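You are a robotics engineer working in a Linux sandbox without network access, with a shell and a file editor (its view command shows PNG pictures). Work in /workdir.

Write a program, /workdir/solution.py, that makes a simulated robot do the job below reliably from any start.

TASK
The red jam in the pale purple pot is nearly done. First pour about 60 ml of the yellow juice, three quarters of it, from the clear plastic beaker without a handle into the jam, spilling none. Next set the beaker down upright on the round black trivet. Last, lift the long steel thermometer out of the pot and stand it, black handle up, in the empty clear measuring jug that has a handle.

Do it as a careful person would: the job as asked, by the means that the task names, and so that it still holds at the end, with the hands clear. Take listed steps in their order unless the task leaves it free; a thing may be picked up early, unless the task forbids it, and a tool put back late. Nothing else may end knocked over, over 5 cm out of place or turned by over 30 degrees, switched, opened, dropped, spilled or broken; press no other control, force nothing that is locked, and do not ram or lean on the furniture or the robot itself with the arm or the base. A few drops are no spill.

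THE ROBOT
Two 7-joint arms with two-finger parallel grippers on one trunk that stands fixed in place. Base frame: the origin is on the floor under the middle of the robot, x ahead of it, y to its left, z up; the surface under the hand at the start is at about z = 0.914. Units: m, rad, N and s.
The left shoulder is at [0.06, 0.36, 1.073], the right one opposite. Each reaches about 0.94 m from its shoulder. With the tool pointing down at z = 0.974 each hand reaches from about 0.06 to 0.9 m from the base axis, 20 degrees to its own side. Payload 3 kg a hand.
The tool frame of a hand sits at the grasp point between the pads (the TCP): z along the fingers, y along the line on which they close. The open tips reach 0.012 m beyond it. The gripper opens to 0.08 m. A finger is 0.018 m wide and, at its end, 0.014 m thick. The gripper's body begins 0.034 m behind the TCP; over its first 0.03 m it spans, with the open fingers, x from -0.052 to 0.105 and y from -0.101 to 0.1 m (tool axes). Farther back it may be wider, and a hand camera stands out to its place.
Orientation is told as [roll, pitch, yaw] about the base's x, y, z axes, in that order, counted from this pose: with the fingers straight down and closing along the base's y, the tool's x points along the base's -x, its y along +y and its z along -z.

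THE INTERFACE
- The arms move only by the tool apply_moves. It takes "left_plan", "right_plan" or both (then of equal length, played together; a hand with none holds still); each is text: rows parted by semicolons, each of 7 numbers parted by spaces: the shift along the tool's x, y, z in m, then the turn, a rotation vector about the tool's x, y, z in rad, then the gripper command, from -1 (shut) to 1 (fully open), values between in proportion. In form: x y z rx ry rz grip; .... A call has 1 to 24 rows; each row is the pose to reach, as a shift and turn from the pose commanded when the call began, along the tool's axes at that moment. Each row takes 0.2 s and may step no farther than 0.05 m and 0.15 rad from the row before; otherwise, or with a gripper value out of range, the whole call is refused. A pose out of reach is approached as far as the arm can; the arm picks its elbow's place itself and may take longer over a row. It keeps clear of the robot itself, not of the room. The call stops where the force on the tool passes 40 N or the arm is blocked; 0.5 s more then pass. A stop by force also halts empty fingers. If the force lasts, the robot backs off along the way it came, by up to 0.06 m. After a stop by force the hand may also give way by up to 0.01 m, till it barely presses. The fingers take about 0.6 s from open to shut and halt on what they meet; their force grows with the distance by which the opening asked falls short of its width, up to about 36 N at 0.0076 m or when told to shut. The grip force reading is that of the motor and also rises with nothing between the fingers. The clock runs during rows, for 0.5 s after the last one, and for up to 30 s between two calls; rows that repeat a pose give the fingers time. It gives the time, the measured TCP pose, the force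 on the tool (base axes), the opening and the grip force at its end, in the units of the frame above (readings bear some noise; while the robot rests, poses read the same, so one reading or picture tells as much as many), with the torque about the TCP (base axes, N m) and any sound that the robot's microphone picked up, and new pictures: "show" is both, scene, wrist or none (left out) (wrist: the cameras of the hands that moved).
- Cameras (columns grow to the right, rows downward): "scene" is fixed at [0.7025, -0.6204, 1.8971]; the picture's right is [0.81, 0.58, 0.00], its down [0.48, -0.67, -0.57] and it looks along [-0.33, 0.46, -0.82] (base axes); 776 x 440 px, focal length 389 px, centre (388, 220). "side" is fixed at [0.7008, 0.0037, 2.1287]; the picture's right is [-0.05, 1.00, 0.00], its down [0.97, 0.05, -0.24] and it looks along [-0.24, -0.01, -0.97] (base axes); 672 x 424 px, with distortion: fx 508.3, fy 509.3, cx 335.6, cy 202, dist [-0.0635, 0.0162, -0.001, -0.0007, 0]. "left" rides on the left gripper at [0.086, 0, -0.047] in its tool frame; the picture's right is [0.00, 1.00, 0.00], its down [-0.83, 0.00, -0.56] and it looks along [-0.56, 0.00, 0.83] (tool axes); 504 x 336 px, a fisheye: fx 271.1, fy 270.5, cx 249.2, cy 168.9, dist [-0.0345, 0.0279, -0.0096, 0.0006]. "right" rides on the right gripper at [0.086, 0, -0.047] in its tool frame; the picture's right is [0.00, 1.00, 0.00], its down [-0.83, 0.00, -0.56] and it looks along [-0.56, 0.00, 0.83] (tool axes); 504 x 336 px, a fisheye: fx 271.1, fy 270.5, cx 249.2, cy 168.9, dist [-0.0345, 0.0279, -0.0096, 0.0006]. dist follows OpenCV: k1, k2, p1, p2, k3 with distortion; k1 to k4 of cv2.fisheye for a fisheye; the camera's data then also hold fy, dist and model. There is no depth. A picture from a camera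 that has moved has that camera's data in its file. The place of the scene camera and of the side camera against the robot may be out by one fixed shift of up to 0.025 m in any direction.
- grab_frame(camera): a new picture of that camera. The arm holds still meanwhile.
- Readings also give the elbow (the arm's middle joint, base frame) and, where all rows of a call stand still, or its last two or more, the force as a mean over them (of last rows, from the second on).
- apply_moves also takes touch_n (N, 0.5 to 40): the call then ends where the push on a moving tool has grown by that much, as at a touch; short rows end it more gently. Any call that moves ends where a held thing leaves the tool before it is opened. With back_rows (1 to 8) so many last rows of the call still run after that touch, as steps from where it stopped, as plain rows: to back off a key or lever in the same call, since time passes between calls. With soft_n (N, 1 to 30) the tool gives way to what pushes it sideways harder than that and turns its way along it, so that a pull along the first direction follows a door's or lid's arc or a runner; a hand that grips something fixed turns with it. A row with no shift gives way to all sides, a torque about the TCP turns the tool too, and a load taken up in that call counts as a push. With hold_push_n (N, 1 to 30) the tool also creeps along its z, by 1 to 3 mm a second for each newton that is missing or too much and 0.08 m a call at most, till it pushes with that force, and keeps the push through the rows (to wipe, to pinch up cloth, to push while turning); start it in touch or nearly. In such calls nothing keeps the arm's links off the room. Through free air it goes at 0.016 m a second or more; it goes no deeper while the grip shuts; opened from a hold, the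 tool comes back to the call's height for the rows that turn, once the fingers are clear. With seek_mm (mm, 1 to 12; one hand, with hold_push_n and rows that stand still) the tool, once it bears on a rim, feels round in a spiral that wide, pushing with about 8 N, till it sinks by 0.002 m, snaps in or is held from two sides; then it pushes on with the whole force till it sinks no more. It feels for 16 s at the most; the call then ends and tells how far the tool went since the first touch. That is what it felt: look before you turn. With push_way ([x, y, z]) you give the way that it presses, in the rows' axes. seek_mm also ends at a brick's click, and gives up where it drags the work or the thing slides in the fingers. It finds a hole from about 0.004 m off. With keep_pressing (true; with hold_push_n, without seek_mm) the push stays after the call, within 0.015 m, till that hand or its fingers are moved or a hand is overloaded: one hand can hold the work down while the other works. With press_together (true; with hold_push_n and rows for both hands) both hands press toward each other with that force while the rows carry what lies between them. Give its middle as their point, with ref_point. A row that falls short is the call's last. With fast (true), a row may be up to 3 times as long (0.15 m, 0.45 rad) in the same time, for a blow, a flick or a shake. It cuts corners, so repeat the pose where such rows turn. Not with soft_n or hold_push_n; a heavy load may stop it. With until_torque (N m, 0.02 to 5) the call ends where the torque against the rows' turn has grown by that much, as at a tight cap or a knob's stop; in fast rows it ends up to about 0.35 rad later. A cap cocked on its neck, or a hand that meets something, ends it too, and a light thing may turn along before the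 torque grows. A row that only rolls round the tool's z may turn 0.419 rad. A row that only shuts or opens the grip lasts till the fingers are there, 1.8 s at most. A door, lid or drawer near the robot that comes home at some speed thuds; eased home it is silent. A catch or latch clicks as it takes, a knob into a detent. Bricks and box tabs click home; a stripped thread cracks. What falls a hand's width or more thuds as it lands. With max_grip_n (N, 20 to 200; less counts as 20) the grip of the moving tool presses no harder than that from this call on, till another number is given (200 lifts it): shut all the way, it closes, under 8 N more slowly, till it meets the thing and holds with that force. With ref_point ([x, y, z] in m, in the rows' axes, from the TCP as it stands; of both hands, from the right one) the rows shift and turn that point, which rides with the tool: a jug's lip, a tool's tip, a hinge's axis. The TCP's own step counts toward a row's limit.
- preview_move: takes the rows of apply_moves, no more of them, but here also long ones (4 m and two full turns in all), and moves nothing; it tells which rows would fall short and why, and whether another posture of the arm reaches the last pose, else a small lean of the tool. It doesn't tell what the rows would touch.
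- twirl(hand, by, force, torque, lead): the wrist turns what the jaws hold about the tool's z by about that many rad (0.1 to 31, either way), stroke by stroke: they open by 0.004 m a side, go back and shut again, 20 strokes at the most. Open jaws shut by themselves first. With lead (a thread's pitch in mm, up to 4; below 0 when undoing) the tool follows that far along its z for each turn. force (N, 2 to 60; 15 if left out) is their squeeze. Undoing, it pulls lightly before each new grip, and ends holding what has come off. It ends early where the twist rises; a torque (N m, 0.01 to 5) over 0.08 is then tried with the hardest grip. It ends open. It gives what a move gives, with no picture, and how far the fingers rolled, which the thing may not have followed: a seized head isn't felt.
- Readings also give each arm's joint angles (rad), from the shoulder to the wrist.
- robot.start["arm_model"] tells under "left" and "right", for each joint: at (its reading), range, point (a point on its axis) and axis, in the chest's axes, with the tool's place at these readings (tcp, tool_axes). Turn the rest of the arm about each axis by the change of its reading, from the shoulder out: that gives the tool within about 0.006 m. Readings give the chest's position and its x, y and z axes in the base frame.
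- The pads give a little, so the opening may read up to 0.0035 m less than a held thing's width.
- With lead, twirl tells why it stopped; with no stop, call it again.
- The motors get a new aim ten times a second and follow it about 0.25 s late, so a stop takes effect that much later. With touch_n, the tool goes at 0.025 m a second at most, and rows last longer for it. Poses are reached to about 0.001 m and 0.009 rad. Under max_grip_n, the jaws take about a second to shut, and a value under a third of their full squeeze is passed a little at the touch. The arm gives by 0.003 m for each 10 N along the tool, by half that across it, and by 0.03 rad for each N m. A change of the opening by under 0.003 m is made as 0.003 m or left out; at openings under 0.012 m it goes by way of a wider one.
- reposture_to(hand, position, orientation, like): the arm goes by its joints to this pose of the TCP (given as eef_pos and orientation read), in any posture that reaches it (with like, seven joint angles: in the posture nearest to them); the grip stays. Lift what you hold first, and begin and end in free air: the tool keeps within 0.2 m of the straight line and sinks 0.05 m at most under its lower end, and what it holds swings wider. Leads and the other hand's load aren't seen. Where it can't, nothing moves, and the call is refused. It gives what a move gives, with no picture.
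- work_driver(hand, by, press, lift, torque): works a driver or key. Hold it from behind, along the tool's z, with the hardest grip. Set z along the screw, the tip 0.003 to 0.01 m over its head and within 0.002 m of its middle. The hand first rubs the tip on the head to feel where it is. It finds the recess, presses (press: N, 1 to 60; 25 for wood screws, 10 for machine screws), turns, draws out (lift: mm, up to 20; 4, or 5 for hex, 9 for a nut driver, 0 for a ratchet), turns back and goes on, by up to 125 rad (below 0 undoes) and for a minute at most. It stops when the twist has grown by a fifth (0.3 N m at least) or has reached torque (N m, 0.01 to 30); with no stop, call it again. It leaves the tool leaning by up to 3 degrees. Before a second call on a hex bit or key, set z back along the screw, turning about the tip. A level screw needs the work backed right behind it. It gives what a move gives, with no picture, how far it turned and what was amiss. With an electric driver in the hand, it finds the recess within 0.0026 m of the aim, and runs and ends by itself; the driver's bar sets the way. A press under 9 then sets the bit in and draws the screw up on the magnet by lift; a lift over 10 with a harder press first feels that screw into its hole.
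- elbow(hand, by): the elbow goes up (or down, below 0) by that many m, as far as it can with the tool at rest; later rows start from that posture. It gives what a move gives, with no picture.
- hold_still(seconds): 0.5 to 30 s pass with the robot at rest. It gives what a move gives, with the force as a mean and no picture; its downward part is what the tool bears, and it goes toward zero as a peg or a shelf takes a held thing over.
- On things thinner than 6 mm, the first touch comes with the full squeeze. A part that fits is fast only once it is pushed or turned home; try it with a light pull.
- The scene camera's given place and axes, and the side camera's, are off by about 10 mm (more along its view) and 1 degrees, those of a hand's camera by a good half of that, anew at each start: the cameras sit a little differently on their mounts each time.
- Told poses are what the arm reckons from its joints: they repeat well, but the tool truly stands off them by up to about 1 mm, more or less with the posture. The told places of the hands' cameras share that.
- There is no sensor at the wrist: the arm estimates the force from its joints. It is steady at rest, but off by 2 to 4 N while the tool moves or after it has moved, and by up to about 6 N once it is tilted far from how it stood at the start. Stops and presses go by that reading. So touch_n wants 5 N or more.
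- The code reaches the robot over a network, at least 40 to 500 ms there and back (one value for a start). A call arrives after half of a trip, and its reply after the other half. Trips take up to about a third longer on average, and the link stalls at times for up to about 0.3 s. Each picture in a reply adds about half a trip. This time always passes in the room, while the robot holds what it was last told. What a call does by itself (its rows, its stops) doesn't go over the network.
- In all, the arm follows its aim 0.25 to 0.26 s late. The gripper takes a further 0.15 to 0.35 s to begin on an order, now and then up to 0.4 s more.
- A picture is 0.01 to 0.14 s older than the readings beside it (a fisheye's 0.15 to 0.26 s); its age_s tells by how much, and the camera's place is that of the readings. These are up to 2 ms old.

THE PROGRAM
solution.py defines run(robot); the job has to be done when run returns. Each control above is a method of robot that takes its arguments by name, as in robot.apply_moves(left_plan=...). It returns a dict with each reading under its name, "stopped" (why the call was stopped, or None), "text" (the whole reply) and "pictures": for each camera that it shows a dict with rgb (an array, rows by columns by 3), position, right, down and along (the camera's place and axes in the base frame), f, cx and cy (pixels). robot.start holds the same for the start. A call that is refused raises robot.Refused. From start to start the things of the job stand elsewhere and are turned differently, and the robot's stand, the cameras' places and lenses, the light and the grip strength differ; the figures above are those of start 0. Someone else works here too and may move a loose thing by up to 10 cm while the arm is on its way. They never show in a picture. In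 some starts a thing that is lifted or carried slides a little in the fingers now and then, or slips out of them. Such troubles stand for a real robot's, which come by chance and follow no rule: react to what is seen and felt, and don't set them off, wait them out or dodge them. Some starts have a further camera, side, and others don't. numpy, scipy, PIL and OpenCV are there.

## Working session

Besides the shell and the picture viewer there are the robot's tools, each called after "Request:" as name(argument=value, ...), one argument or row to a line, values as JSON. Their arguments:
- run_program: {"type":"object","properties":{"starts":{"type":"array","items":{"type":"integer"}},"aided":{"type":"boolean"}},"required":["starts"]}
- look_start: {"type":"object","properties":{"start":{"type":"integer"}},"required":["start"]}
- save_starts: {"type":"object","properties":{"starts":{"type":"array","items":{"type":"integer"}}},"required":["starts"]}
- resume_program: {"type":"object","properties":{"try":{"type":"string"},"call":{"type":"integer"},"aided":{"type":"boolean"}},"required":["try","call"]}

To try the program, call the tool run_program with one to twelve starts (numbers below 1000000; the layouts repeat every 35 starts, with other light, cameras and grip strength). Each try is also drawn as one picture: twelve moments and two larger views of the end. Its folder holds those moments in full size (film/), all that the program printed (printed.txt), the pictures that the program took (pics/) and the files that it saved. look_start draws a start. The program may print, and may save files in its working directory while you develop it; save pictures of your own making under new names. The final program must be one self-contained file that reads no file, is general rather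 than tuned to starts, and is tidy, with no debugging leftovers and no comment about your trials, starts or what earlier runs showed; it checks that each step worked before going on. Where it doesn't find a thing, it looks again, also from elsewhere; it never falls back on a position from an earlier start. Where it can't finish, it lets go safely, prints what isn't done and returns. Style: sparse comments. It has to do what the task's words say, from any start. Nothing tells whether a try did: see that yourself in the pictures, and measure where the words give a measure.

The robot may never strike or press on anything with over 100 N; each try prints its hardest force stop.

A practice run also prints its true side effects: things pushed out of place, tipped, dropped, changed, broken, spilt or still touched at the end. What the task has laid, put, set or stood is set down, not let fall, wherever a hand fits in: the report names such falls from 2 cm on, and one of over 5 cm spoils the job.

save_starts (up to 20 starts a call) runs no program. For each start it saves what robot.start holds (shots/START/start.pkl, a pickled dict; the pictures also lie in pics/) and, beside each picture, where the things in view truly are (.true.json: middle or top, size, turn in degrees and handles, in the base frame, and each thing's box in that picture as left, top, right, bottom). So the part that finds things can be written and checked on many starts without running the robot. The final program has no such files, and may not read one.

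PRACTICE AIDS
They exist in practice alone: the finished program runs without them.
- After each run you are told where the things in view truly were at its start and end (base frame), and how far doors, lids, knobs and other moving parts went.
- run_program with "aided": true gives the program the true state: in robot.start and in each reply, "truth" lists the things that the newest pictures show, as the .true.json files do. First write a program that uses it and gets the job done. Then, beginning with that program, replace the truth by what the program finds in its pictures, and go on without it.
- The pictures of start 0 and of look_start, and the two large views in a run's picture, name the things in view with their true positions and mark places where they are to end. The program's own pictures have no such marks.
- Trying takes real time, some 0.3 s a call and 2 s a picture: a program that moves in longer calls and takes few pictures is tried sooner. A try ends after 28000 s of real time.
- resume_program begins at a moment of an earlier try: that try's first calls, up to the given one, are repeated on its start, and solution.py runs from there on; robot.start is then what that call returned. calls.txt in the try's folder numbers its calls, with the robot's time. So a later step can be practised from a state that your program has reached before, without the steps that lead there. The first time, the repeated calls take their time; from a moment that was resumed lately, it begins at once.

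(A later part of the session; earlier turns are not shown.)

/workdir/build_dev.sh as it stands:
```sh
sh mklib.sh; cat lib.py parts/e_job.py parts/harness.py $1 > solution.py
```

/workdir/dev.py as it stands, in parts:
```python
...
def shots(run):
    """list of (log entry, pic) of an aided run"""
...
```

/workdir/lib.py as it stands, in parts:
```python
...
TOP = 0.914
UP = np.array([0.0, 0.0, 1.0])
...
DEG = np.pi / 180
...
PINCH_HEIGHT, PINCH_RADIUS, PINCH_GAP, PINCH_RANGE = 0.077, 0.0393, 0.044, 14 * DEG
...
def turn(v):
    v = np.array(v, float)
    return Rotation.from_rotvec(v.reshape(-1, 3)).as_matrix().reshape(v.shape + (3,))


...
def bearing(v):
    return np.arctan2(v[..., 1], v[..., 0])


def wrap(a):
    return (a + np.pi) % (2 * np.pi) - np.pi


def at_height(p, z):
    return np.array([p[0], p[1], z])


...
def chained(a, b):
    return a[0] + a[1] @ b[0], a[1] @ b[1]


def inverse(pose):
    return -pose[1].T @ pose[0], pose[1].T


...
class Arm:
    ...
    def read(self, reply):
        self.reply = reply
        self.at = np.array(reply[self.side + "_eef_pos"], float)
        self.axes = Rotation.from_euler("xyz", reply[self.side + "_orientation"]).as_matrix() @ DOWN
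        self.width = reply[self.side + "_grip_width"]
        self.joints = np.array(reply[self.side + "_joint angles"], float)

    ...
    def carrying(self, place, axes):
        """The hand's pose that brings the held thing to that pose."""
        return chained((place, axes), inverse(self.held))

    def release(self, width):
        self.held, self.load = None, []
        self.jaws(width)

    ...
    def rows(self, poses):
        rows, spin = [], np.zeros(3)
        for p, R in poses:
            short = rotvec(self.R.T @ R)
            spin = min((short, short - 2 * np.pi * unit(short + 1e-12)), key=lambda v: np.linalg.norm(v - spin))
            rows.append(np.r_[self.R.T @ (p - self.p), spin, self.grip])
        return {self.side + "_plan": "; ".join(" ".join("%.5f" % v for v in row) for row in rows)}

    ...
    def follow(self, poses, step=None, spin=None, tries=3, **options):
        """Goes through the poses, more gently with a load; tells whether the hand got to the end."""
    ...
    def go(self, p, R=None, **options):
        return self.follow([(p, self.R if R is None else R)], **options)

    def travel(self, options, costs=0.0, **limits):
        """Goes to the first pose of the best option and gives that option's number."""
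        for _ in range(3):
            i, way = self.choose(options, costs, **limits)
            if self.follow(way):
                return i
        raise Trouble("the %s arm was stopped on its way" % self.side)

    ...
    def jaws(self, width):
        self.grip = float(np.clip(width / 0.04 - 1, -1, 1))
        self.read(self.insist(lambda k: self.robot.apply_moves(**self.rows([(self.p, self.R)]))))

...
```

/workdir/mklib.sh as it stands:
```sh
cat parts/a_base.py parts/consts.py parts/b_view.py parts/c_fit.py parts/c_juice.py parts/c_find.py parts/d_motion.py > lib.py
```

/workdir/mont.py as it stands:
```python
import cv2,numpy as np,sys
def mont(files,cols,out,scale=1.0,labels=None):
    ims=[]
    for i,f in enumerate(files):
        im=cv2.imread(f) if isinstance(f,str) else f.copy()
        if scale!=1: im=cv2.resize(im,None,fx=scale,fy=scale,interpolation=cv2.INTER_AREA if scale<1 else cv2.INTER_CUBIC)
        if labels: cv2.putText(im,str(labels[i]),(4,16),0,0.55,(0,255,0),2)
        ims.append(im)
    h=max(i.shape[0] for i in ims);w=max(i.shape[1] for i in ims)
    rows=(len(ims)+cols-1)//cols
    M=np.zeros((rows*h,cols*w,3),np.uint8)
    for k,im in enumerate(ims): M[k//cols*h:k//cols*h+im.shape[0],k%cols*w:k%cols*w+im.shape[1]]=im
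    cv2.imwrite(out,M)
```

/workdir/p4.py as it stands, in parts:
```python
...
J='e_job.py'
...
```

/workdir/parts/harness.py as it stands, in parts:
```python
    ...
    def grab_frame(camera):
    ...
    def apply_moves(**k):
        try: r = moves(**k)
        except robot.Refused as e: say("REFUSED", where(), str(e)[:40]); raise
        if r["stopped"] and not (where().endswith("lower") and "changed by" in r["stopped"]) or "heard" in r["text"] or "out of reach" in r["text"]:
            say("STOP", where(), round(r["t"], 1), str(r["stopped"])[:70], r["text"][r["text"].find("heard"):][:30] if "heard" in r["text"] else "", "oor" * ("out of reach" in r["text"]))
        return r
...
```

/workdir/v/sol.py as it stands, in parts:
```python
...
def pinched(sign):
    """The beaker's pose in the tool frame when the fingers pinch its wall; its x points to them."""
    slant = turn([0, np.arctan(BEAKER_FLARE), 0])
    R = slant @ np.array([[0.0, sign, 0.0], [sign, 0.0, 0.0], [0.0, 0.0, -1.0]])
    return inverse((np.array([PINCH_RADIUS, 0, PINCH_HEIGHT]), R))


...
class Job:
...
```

View /workdir/v/m_0.png

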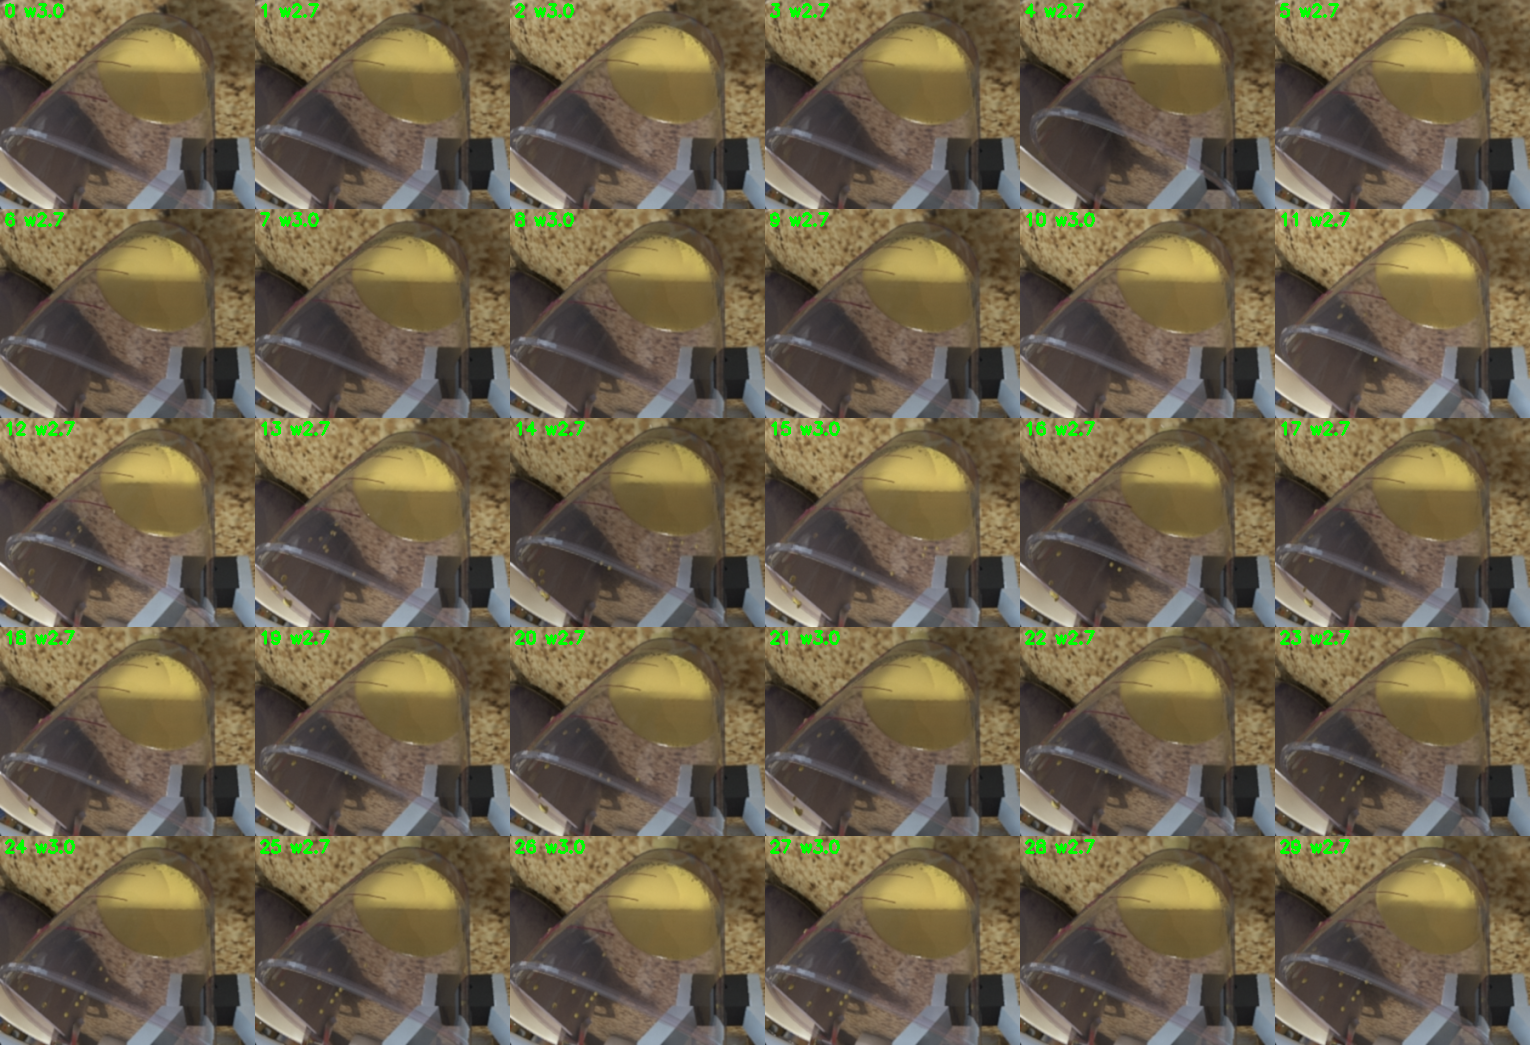

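View /workdir/v/m_174.png

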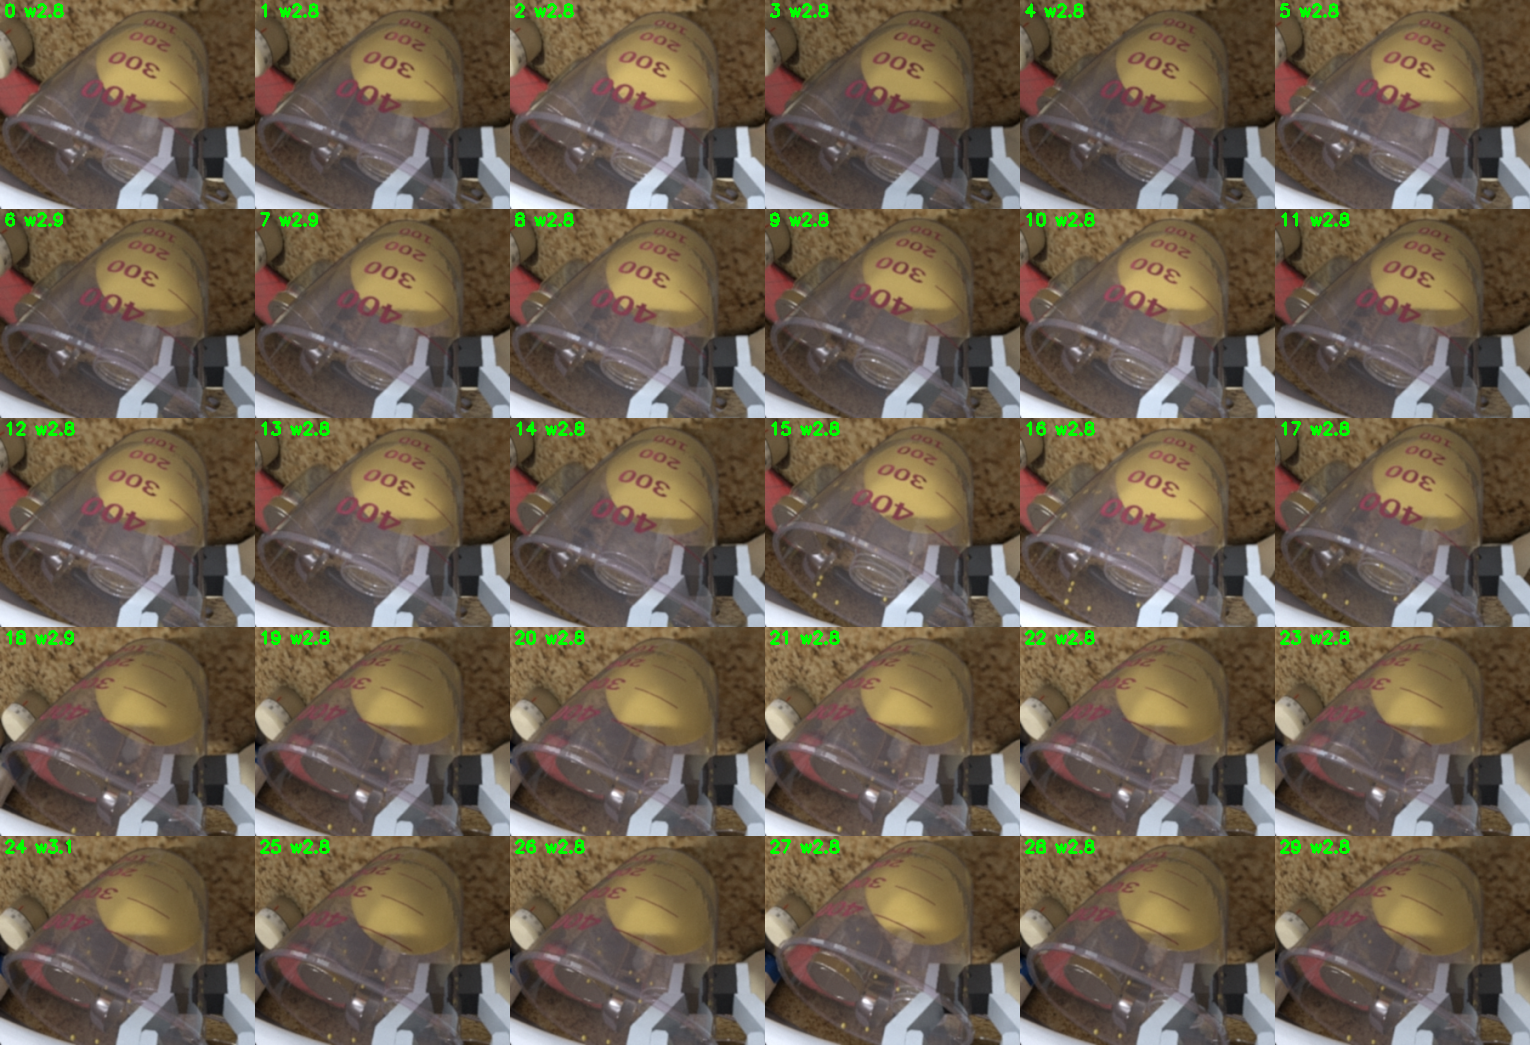

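```bash
cd /workdir && python3 - <<'EOF'
import dev,cv2,numpy as np
from mont import mont
for run in ('032_start0','032_start174'):
    L=[e for e in dev.shots(run) if e['tag'].endswith('pour')]
    L=L[1::2]
    ims=[cv2.imread(e['file'])[90:336,0:300] for e in L]
    mont(ims,6,'v/m_%s.png'%run[9:],0.85,['%d w%.1f'%(k,e['width']*1000) for k,e in enumerate(L)])
EOF
```

```text
(no output)
```

View /workdir/v/m_0.png

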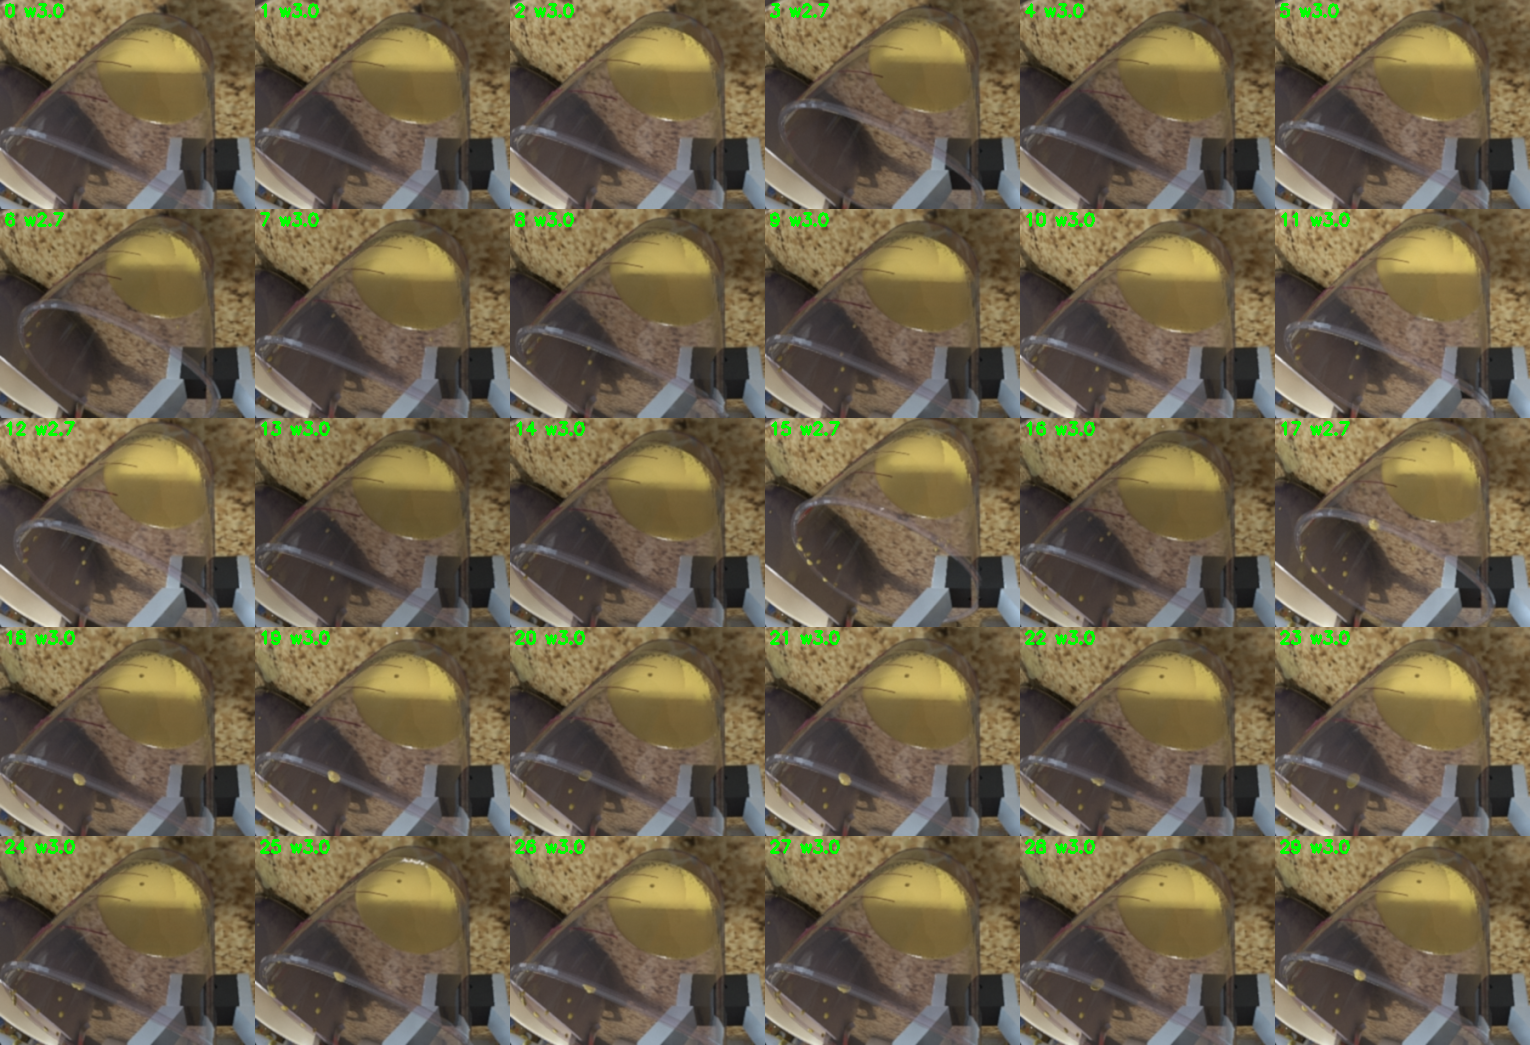

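View /workdir/v/m_174.png

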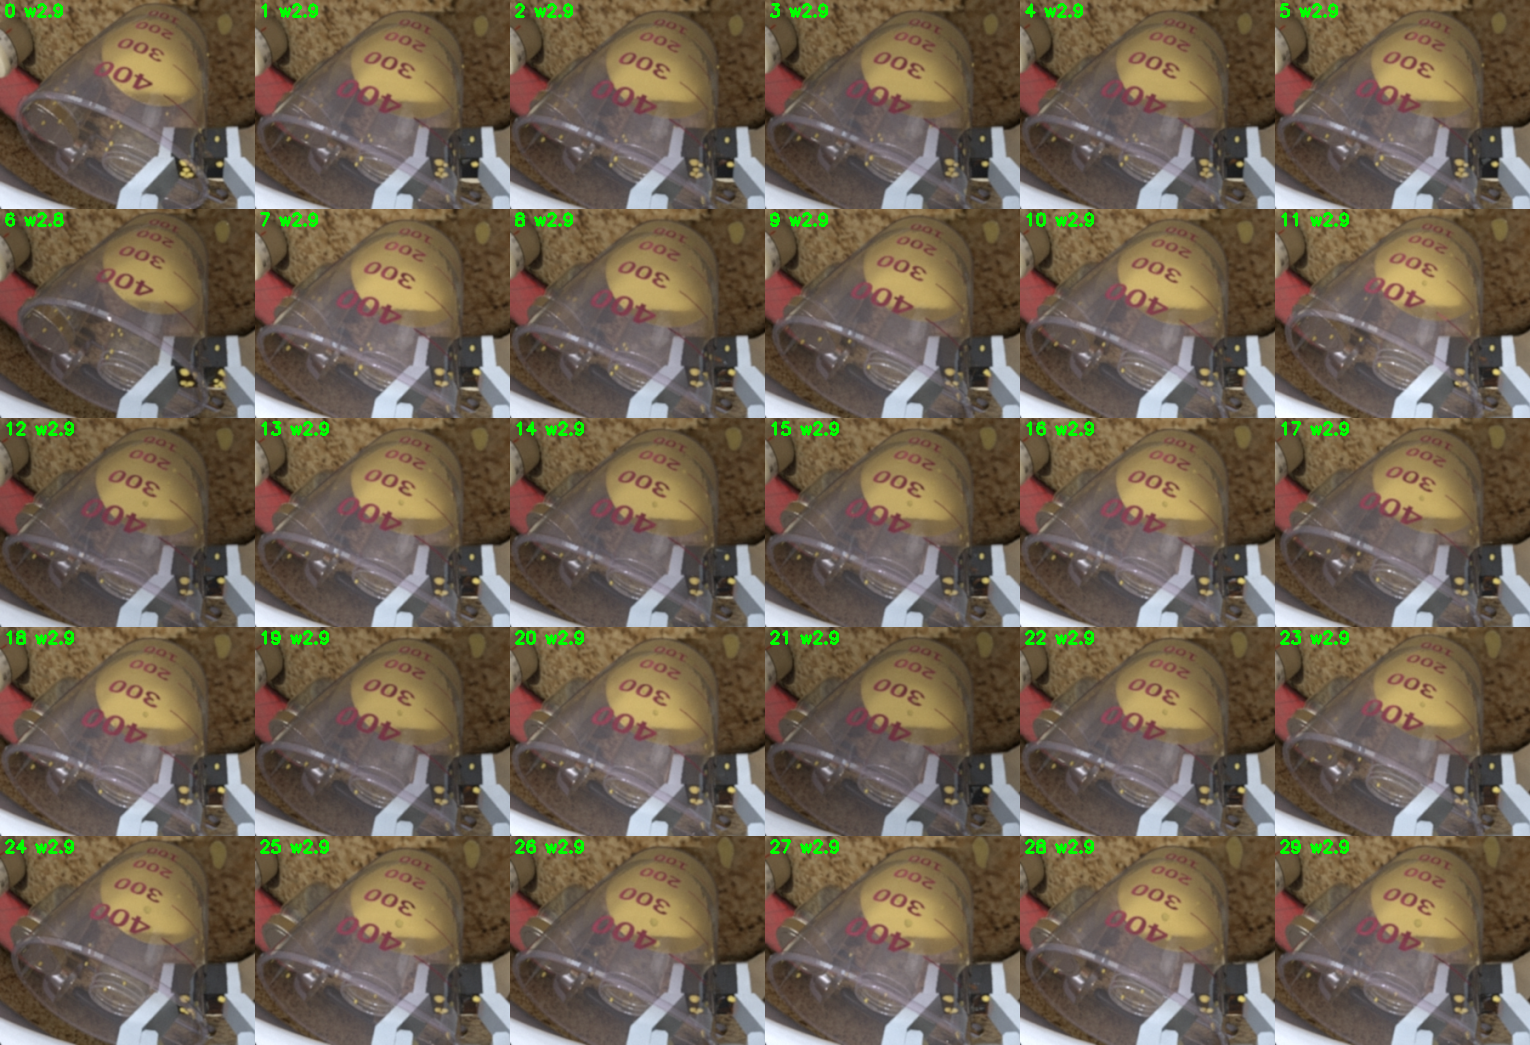

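```bash
cd /workdir
cat > parts/hook_lift3.py <<'EOF'

GRIP, LEAN, CYCLES = 20, 4.86, 30
def HOOK(G, J, T):
    J["took"] = True
    def truth(arm):
        r = arm.robot.grab_frame(camera="left")
        return [x for x in r["truth"] if x["name"] == "measuring beaker"][0]
    def shut(arm):
        arm.grip = -1.0
        arm.read(arm.robot.apply_moves(**arm.rows([(arm.p, arm.R)]), max_grip_n=GRIP))
    def pour(self):
        arm, beaker = self.left, self.beaker
        held, ways = pinched(arm.sign), np.arange(0, 360, 15) * DEG
        arm.jaws(PINCH_GAP)
        grasps = [chained((beaker.place, turn(UP * way)), inverse(held)) for way in ways]
        options = [[(p - 0.06 * R[:, 2], R), (p, R), (p + UP * 0.06, R)] for p, R in grasps]
        i = arm.travel(options, 0.3 * np.maximum(np.cos(ways), 0), near=("beaker",)); way = ways[i]
        arm.go(*options[i][1], step=.01); print()
        for k in range(CYCLES):
            t = truth(arm)
            if t["tilt"] > 20: print("fell"); break
            place = at_height(t["centre"], TOP)
            def grasp(a): return chained((place, turn(UP * (way + a * DEG))), inverse(held))
            ph = np.degrees(bearing(grasp(0)[1][:, 1])) - t["yaw"]
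            a0 = np.degrees(wrap(np.radians(14 * (12.86 - ph)))) / 14
            for a in (a0, a0 + 2, a0 - 2, a0):
                arm.jaws(.02); arm.go(*grasp(a), step=.005); shut(arm)
                if arm.width < .00315: break
            w0 = arm.width; f0 = arm.reply["left_finger_force"]
            base, R0 = arm.p.copy(), arm.R.copy(); arm.held = held
            R1 = arm.carrying(place, turn(UP * (way + a * DEG)) @ turn([0, -LEAN * DEG, 0]))[1]
            try:
                arm.follow([(base + UP * .006, R0), (base + UP * .025, R1), (base + UP * .06, R1)], step=.012)
                arm.go(base + [-.05, .05, .2]); arm.go(base + UP * .06, R0)
            except Slipped: print(k, "slipped out"); break
            arm.held = None; t = truth(arm); arm.held = held
            c = np.round(1000 * (arm.axes.T @ (t["centre"] - arm.at) - held[0] - held[1] @ [0, 0, .051])).astype(int)
            if k == 0: print("force", f0, c, np.round(R1[:, 2], 3))
            if abs(c[2]) > 1 or t["tilt"] > 0: print("%d: w%.1f>%.1f" % (k, w0 * 1000, arm.width * 1000), *c, "%d°" % t["tilt"], end=" | ")
            LOWER(self, arm, (base, R0), .025, .02)
            arm.release(.02)
        raise SystemExit
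    Job.pour = pour
LOWER = Job.lower
EOF
sh build_dev.sh parts/hook_lift3.py
```

```text
(no output)
```

Request:
run_program(
  starts=[0,174,2015],
  aided=true,
)

```text
start 0: the program ran to its end; ended at 643 s after 407 calls; force stops 0; side effects: none; picture: runs/040_start0/film.png
truly, at the start (base frame, m): measuring beaker middle [0.409, 0.172, 0.965], turned -84.0 degrees; jam pot middle [0.549, -0.129, 0.975], turned 3.0 degrees; trivet top [0.448, 0.469, 0.932], turned -57.0 degrees; jam thermometer middle [0.586, 0.004, 1.08], turned -16.0 degrees; measuring jug top [0.501, -0.487, 0.918], turned -166.0 degrees; dotted spatula middle [0.448, -0.166, 1.015], turned 111.0 degrees; thermometer clip middle [0.59, 0.004, 1.024], turned to -7.7 degrees (shut -19.0, open 25.0)
truly, at the end (base frame, m): measuring beaker middle [0.414, 0.156, 0.965], turned -78.0 degrees; jam pot middle [0.549, -0.129, 0.975], turned 3.0 degrees; trivet top [0.448, 0.469, 0.932], turned -57.0 degrees; jam thermometer middle [0.587, 0.004, 1.081], turned -17.0 degrees; measuring jug top [0.501, -0.487, 0.918], turned -166.0 degrees; thermometer clip middle [0.591, 0.004, 1.024], turned to -7.8 degrees (shut -19.0, open 25.0); trivet middle [0.448, 0.469, 0.923], turned -57.0 degrees; measuring jug middle [0.487, -0.491, 0.986], turned -166.0 degrees; drawer cabinet top drawer middle [0.564, 0.416, 0.766], slid to 0.0 (shut 0.0, open 0.4); dotted spatula middle [0.448, -0.166, 1.015], turned 111.0 degrees; jar lid middle [0.795, 0.18, 0.994], turned -80.0 degrees; capped canning jar middle [0.795, 0.18, 0.956], turned -80.0 degrees; spoon rest middle [0.725, 0.4, 0.928], turned -6.0 degrees; open canning jar middle [0.795, 0.28, 0.956], turned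 -60.0 degrees; dial middle [0.805, 0.065, 0.962], turned to 0.0 degrees (shut 0.0, open 355.0); kitchen timer middle [0.805, 0.065, 0.931], turned -100.0 degrees
truly, parts that move: thermometer clip turns from -19 (shut) to 25 (open) degrees: -7.7 at the start, -7.8 to -7.7 on the way, -7.8 at the end; dial turns from 0 (shut) to 355 (open) degrees: 0 at the start, 0 to 0 on the way, 0 at the end; drawer cabinet top drawer slides from 0 (shut) to 400 (open) mm: 0 at the start, 0 to 0 on the way, 0 at the end
p0.57(1); b0.36(1); t0.68(1); j0.34(1); p0.63(0); clip 71 2.2; 
force 21.7 [0 0 0] [ 0.  0. -1.]
0: w3.0>3.0 0 0 0 1° | 1: w3.0>2.7 0 0 12 1° | 2: w3.0>3.0 0 0 0 1° | 4: w3.0>3.0 -1 0 3 0° | 9: w3.0>3.0 0 0 4 0° | 14: w3.0>3.0 -1 0 11 1° | 20: w3.0>2.7 0 0 12 1° | 25: w3.0>3.0 -1 0 5 0° | 28: w3.0>3.0 0 0 3 0° | end t 643

start 174: the program ran to its end; ended at 742 s after 419 calls; force stops 0; side effects: none; picture: runs/040_start174/film.png
truly, at the start (base frame, m): measuring beaker middle [0.609, 0.239, 0.965], turned -91.0 degrees; jam pot middle [0.426, -0.052, 0.975], turned 81.0 degrees; trivet top [0.377, 0.398, 0.932], turned 108.0 degrees; jam thermometer middle [0.304, 0.013, 1.08], turned 61.0 degrees; measuring jug top [0.368, -0.369, 0.918], turned -66.0 degrees; dotted spatula middle [0.44, -0.158, 1.015], turned -172.0 degrees; jar lid middle [0.745, 0.18, 0.994], turned -80.0 degrees; open canning jar middle [0.745, 0.28, 0.956], turned -60.0 degrees; capped canning jar middle [0.745, 0.18, 0.956], turned -80.0 degrees; spoon rest middle [0.675, 0.4, 0.928], turned -6.0 degrees; ladle middle [0.845, 0.34, 0.958], turned -87.0 degrees; dial middle [0.755, 0.065, 0.962], turned to 0.0 degrees (shut 0.0, open 355.0);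 trivet middle [0.377, 0.398, 0.923], turned 108.0 degrees; measuring jug middle [0.374, -0.382, 0.986], turned -66.0 degrees
truly, at the end (base frame, m): measuring beaker middle [0.616, 0.259, 0.965], turned -82.0 degrees; jam pot middle [0.426, -0.052, 0.975], turned 81.0 degrees; trivet top [0.377, 0.398, 0.932], turned 108.0 degrees; jam thermometer middle [0.304, 0.013, 1.08], turned 61.0 degrees; measuring jug top [0.368, -0.369, 0.918], turned -66.0 degrees; open canning jar middle [0.745, 0.28, 0.956], turned -60.0 degrees; spoon rest middle [0.675, 0.4, 0.928], turned -6.0 degrees; jar lid middle [0.745, 0.18, 0.994], turned -80.0 degrees; capped canning jar middle [0.745, 0.18, 0.956], turned -80.0 degrees; ladle middle [0.845, 0.34, 0.958], turned -87.0 degrees; trivet middle [0.377, 0.398, 0.923], turned 108.0 degrees; drawer cabinet top drawer middle [0.514, 0.416, 0.766], slid to 0.0 (shut 0.0, open 0.4); dial middle [0.755, 0.065, 0.962], turned to 0.0 degrees (shut 0.0, open 355.0); kitchen timer middle [0.755, 0.065, 0.931], turned -100.0 degrees; measuring jug middle [0.374, -0.382, 0.986], turned -66.0 degrees; potato masher middle [0.955, 0.37, 0.944], turned 88.0 degrees
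truly, parts that move: dial turns from 0 (shut) to 355 (open) degrees: 0 at the start, 0 to 0 on the way, 0 at the end; thermometer clip turns from -19 (shut) to 25 (open) degrees: -7.7 at the start, -7.7 to -7.7 on the way, -7.7 at the end; drawer cabinet top drawer slides from 0 (shut) to 400 (open) mm: 0 at the start, 0 to 0 on the way, 0 at the end
p0.54(1); b0.28(1); t0.65(1); j0.25(0); p0.56(1); clip 151 0.9; p0.62(1); clip 148 1.4; 
force 21.8 [-1  1  3] [-0.  0. -1.]
0: w3.1>2.9 -1 1 3 0° | 2: w2.9>2.9 0 1 3 0° | 4: w2.9>2.9 -1 1 4 1° | 6: w2.9>2.9 -1 0 7 1° | 11: w2.9>2.9 -1 0 7 1° | 12: w2.9>2.9 -1 0 3 0° | 15: w2.9>2.9 -1 0 7 1° | 19: w2.9>2.9 -1 1 6 0° | end t 742

start 2015: the program ran to its end; ended at 725 s after 465 calls; force stops 0; side effects: none; picture: runs/040_start2015/film.png
truly, at the start (base frame, m): measuring beaker middle [0.524, 0.187, 0.965], turned 3.0 degrees; jam pot middle [0.475, -0.07, 0.975], turned -91.0 degrees; trivet top [0.377, 0.423, 0.932], turned 166.0 degrees; jam thermometer middle [0.606, -0.116, 1.08], turned -110.0 degrees; measuring jug top [0.438, -0.483, 0.918], turned 163.0 degrees; thermometer clip middle [0.605, -0.12, 1.024], turned to -7.7 degrees (shut -19.0, open 25.0); dotted spatula middle [0.445, 0.033, 1.015], turned 17.0 degrees
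truly, at the end (base frame, m): measuring beaker middle [0.52, 0.182, 0.965], turned -7.0 degrees; jam pot middle [0.475, -0.07, 0.975], turned -91.0 degrees; trivet top [0.377, 0.423, 0.932], turned 166.0 degrees; jam thermometer middle [0.606, -0.116, 1.08], turned -110.0 degrees; measuring jug top [0.438, -0.483, 0.918], turned 163.0 degrees; dotted spatula middle [0.445, 0.033, 1.015], turned 17.0 degrees; jar lid middle [0.745, 0.18, 0.994], turned -80.0 degrees; capped canning jar middle [0.745, 0.18, 0.956], turned -80.0 degrees; open canning jar middle [0.745, 0.28, 0.956], turned -60.0 degrees; trivet middle [0.377, 0.423, 0.923], turned 166.0 degrees; spoon rest middle [0.675, 0.4, 0.928], turned -6.0 degrees; dial middle [0.755, 0.065, 0.962], turned to 0.0 degrees (shut 0.0, open 355.0); kitchen timer middle [0.755, 0.065, 0.931], turned -100.0 degrees; measuring jug middle [0.424, -0.479, 0.986], turned 163.0 degrees; ladle middle [0.845, 0.34, 0.958], turned -87.0 degrees; strawberry middle [0.6, -0.415, 0.929], turned 111.0 degrees
truly, parts that move: thermometer clip turns from -19 (shut) to 25 (open) degrees: -7.7 at the start, -7.7 to -7.7 on the way, -7.7 at the end; dial turns from 0 (shut) to 355 (open) degrees: 0 at the start, 0 to 0 on the way, 0 at the end
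p0.53(1); b0.35(0); t0.65(1); j0.43(1); p0.53(1); clip -21 2.2; 
STOP attempt/pour 49.6 stopped in row 8 (left hand): the held thing left the tool; the comman  ; force 20.4 [0 1 7] [-0.  0. -1.]
0: w2.8>2.8 0 1 7 1° | 2: w2.8>2.8 0 0 7 0° | 11: w2.8>2.8 0 0 4 0° | 13: w2.8>2.8 0 0 0 1° | 17: w2.8>2.8 0 0 3 0° | 18: w2.8>2.8 0 0 0 1° | 24: w3.2>2.8 0 0 0 1° | 25: w2.8>2.8 0 0 0 1° | 26: w2.8>2.8 0 0 14 1° | 28: w2.8>2.8 0 1 -1 1° | 29: w2.8>2.8 0 0 0 1° | end t 725
```

```bash
cd /workdir && python3 - <<'EOF'
import dev,cv2,numpy as np
from mont import mont
ims=[];ls=[]
for run in ('040_start0','040_start174','040_start2015'):
    L=[e for e in dev.shots(run) if e['tag'].endswith('pour')][1::2]
    for k in (5,13,21,29):
        ims.append(cv2.imread(L[k]['file'])[90:336,0:300]); ls.append('%s %d'%(run[9:],k))
mont(ims,4,'v/m.png',1.1,ls)
EOF
sed -i 's/^GRIP, LEAN, CYCLES = .*/GRIP, LEAN, CYCLES = 20, 10, 30/' parts/hook_lift3.py; sh build_dev.sh parts/hook_lift3.py
```

```text
(no output)
```

View /workdir/v/m.png

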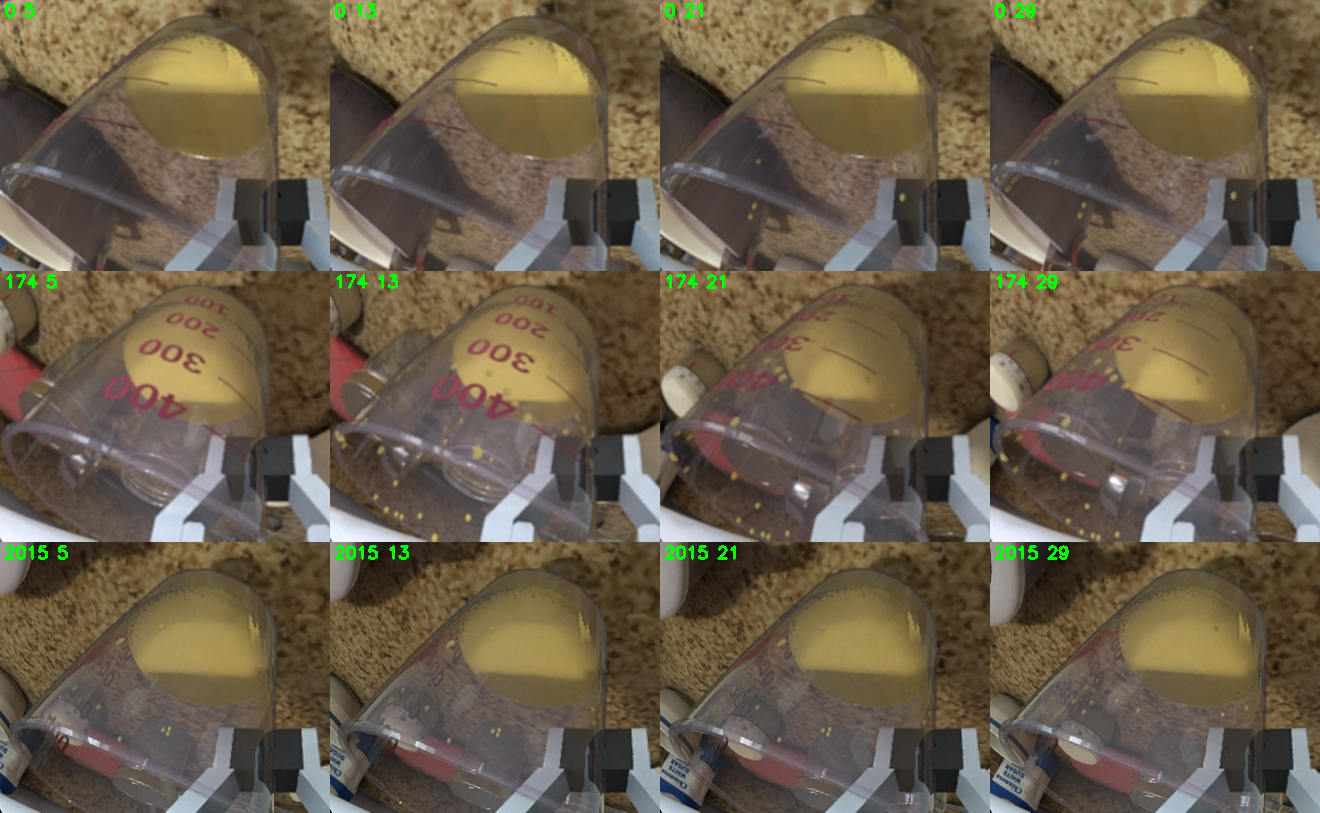

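Request:
run_program(
  starts=[0,174,2015],
  aided=true,
)

```text
start 0: the program ran to its end; ended at 645 s after 409 calls; force stops 0; side effects: none; picture: runs/041_start0/film.png
truly, at the start (base frame, m): measuring beaker middle [0.409, 0.172, 0.965], turned -84.0 degrees; jam pot middle [0.549, -0.129, 0.975], turned 3.0 degrees; trivet top [0.448, 0.469, 0.932], turned -57.0 degrees; jam thermometer middle [0.586, 0.004, 1.08], turned -16.0 degrees; measuring jug top [0.501, -0.487, 0.918], turned -166.0 degrees; dotted spatula middle [0.448, -0.166, 1.015], turned 111.0 degrees; thermometer clip middle [0.59, 0.004, 1.024], turned to -7.7 degrees (shut -19.0, open 25.0)
truly, at the end (base frame, m): measuring beaker middle [0.422, 0.161, 0.965], turned -81.0 degrees; jam pot middle [0.549, -0.129, 0.975], turned 3.0 degrees; trivet top [0.448, 0.469, 0.932], turned -57.0 degrees; jam thermometer middle [0.587, 0.004, 1.081], turned -17.0 degrees; measuring jug top [0.501, -0.487, 0.918], turned -166.0 degrees; thermometer clip middle [0.591, 0.004, 1.024], turned to -7.9 degrees (shut -19.0, open 25.0); trivet middle [0.448, 0.469, 0.923], turned -57.0 degrees; measuring jug middle [0.487, -0.491, 0.986], turned -166.0 degrees; drawer cabinet top drawer middle [0.564, 0.416, 0.766], slid to 0.0 (shut 0.0, open 0.4); dotted spatula middle [0.448, -0.166, 1.015], turned 111.0 degrees; jar lid middle [0.795, 0.18, 0.994], turned -80.0 degrees; capped canning jar middle [0.795, 0.18, 0.956], turned -80.0 degrees; spoon rest middle [0.725, 0.4, 0.928], turned -6.0 degrees; open canning jar middle [0.795, 0.28, 0.956], turned -60.0 degrees; dial middle [0.805, 0.065, 0.962], turned to 0.0 degrees (shut 0.0, open 355.0); kitchen timer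 middle [0.805, 0.065, 0.931], turned -100.0 degrees
truly, parts that move: thermometer clip turns from -19 (shut) to 25 (open) degrees: -7.7 at the start, -7.9 to -7.7 on the way, -7.9 at the end; dial turns from 0 (shut) to 355 (open) degrees: 0 at the start, 0 to 0 on the way, 0 at the end; drawer cabinet top drawer slides from 0 (shut) to 400 (open) mm: 0 at the start, 0 to 0 on the way, 0 at the end
p0.57(0); b0.36(1); t0.68(1); j0.34(1); p0.63(0); clip 71 2.2; 
force 21.9 [-1  0  0] [ 0.011  0.089 -0.996]
3: w3.0>3.0 -1 0 4 0° | 4: w3.0>3.0 0 0 0 1° | 11: w3.0>2.7 -1 0 11 1° | 13: w3.0>3.0 -1 -1 -1 1° | 23: w3.0>3.0 0 0 4 0° | 28: w3.0>3.0 0 0 0 1° | end t 645

start 174: the program ran to its end; ended at 737 s after 421 calls; force stops 0; side effects: none; picture: runs/041_start174/film.png
truly, at the start (base frame, m): measuring beaker middle [0.609, 0.239, 0.965], turned -91.0 degrees; jam pot middle [0.426, -0.052, 0.975], turned 81.0 degrees; trivet top [0.377, 0.398, 0.932], turned 108.0 degrees; jam thermometer middle [0.304, 0.013, 1.08], turned 61.0 degrees; measuring jug top [0.368, -0.369, 0.918], turned -66.0 degrees; dotted spatula middle [0.44, -0.158, 1.015], turned -172.0 degrees; jar lid middle [0.745, 0.18, 0.994], turned -80.0 degrees; open canning jar middle [0.745, 0.28, 0.956], turned -60.0 degrees; capped canning jar middle [0.745, 0.18, 0.956], turned -80.0 degrees; spoon rest middle [0.675, 0.4, 0.928], turned -6.0 degrees; ladle middle [0.845, 0.34, 0.958], turned -87.0 degrees; dial middle [0.755, 0.065, 0.962], turned to 0.0 degrees (shut 0.0, open 355.0); trivet middle [0.377, 0.398, 0.923], turned 108.0 degrees; measuring jug middle [0.374, -0.382, 0.986], turned -66.0 degrees
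truly, at the end (base frame, m): measuring beaker middle [0.61, 0.249, 0.965], turned -83.0 degrees; jam pot middle [0.426, -0.052, 0.975], turned 81.0 degrees; trivet top [0.377, 0.398, 0.932], turned 108.0 degrees; jam thermometer middle [0.304, 0.013, 1.08], turned 61.0 degrees; measuring jug top [0.368, -0.369, 0.918], turned -66.0 degrees; open canning jar middle [0.745, 0.28, 0.956], turned -60.0 degrees; spoon rest middle [0.675, 0.4, 0.928], turned -6.0 degrees; jar lid middle [0.745, 0.18, 0.994], turned -80.0 degrees; capped canning jar middle [0.745, 0.18, 0.956], turned -80.0 degrees; trivet middle [0.377, 0.398, 0.923], turned 108.0 degrees; ladle middle [0.845, 0.34, 0.958], turned -87.0 degrees; drawer cabinet top drawer middle [0.514, 0.416, 0.766], slid to 0.0 (shut 0.0, open 0.4); dial middle [0.755, 0.065, 0.962], turned to 0.0 degrees (shut 0.0, open 355.0); kitchen timer middle [0.755, 0.065, 0.931], turned -100.0 degrees; measuring jug middle [0.374, -0.382, 0.986], turned -66.0 degrees; potato masher middle [0.955, 0.37, 0.944], turned 88.0 degrees
truly, parts that move: dial turns from 0 (shut) to 355 (open) degrees: 0 at the start, 0 to 0 on the way, 0 at the end; thermometer clip turns from -19 (shut) to 25 (open) degrees: -7.7 at the start, -7.7 to -7.7 on the way, -7.7 at the end; drawer cabinet top drawer slides from 0 (shut) to 400 (open) mm: 0 at the start, 0 to 0 on the way, 0 at the end
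p0.54(1); b0.28(1); t0.65(1); j0.25(0); p0.56(1); clip 151 0.8; p0.62(1); clip 148 1.3; 
force 21.9 [-1  1  0] [-0.055  0.071 -0.996]
0: w2.9>2.9 -1 1 0 1° | 1: w2.9>2.9 -1 1 0 1° | 4: w2.9>2.9 -1 0 4 0° | 5: w3.1>2.9 0 1 2 0° | 7: w2.9>2.9 -1 1 12 0° | 12: w2.9>2.9 0 0 9 1° | 13: w2.9>2.9 0 0 8 1° | 14: w2.9>2.9 0 0 4 0° | 17: w2.9>2.9 -1 0 9 1° | 25: w3.1>2.9 0 0 5 0° | 28: w2.9>2.9 0 0 3 0° | end t 737

start 2015: the program ran to its end; ended at 818 s after 535 calls; force stops 0; side effects: spilled 3 ml, and the words allow no drop; something was spilt; picture: runs/041_start2015/film.png
truly, at the start (base frame, m): measuring beaker middle [0.524, 0.187, 0.965], turned 3.0 degrees; jam pot middle [0.475, -0.07, 0.975], turned -91.0 degrees; trivet top [0.377, 0.423, 0.932], turned 166.0 degrees; jam thermometer middle [0.606, -0.116, 1.08], turned -110.0 degrees; measuring jug top [0.438, -0.483, 0.918], turned 163.0 degrees; thermometer clip middle [0.605, -0.12, 1.024], turned to -7.7 degrees (shut -19.0, open 25.0); dotted spatula middle [0.445, 0.033, 1.015], turned 17.0 degrees
truly, at the end (base frame, m): measuring beaker middle [0.522, 0.186, 0.965], turned -2.0 degrees; jam pot middle [0.475, -0.07, 0.975], turned -91.0 degrees; trivet top [0.377, 0.423, 0.932], turned 166.0 degrees; jam thermometer middle [0.606, -0.116, 1.08], turned -110.0 degrees; measuring jug top [0.438, -0.483, 0.918], turned 163.0 degrees; dotted spatula middle [0.445, 0.033, 1.015], turned 17.0 degrees; jar lid middle [0.745, 0.18, 0.994], turned -80.0 degrees; capped canning jar middle [0.745, 0.18, 0.956], turned -80.0 degrees; trivet middle [0.377, 0.423, 0.923], turned 166.0 degrees; open canning jar middle [0.745, 0.28, 0.956], turned -60.0 degrees; spoon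 rest middle [0.675, 0.4, 0.928], turned -6.0 degrees; dial middle [0.755, 0.065, 0.962], turned to 0.0 degrees (shut 0.0, open 355.0); kitchen timer middle [0.755, 0.065, 0.931], turned -100.0 degrees; measuring jug middle [0.424, -0.479, 0.986], turned 163.0 degrees; ladle middle [0.845, 0.34, 0.958], turned -87.0 degrees; strawberry middle [0.6, -0.415, 0.929], turned 111.0 degrees
truly, parts that move: thermometer clip turns from -19 (shut) to 25 (open) degrees: -7.7 at the start, -7.7 to -7.7 on the way, -7.7 at the end; dial turns from 0 (shut) to 355 (open) degrees: 0 at the start, 0 to 0 on the way, 0 at the end
p0.53(1); b0.34(1); t0.65(1); j0.43(0); p0.53(1); clip -21 2.3; 
force 20.7 [0 0 6] [-0.043  0.079 -0.996]
0: w2.8>2.8 0 0 6 0° | 5: w3.2>2.8 0 0 4 1° | 8: w2.8>2.8 -1 0 18 0° | 10: w3.2>2.8 1 1 9 1° | 11: w2.8>2.8 0 0 0 1° | 14: w3.2>2.8 0 0 0 1° | 21: w2.8>2.8 -1 0 3 1° | 23: w2.8>2.8 -1 0 1 1° | 24: w3.2>2.8 0 0 0 1° | 26: w3.2>2.8 -1 0 6 0° | 27: w2.8>2.8 0 0 6 0° | 28: w2.8>2.8 0 0 -1 1° | 29: w3.2>2.8 0 0 7 1° | end t 818
```

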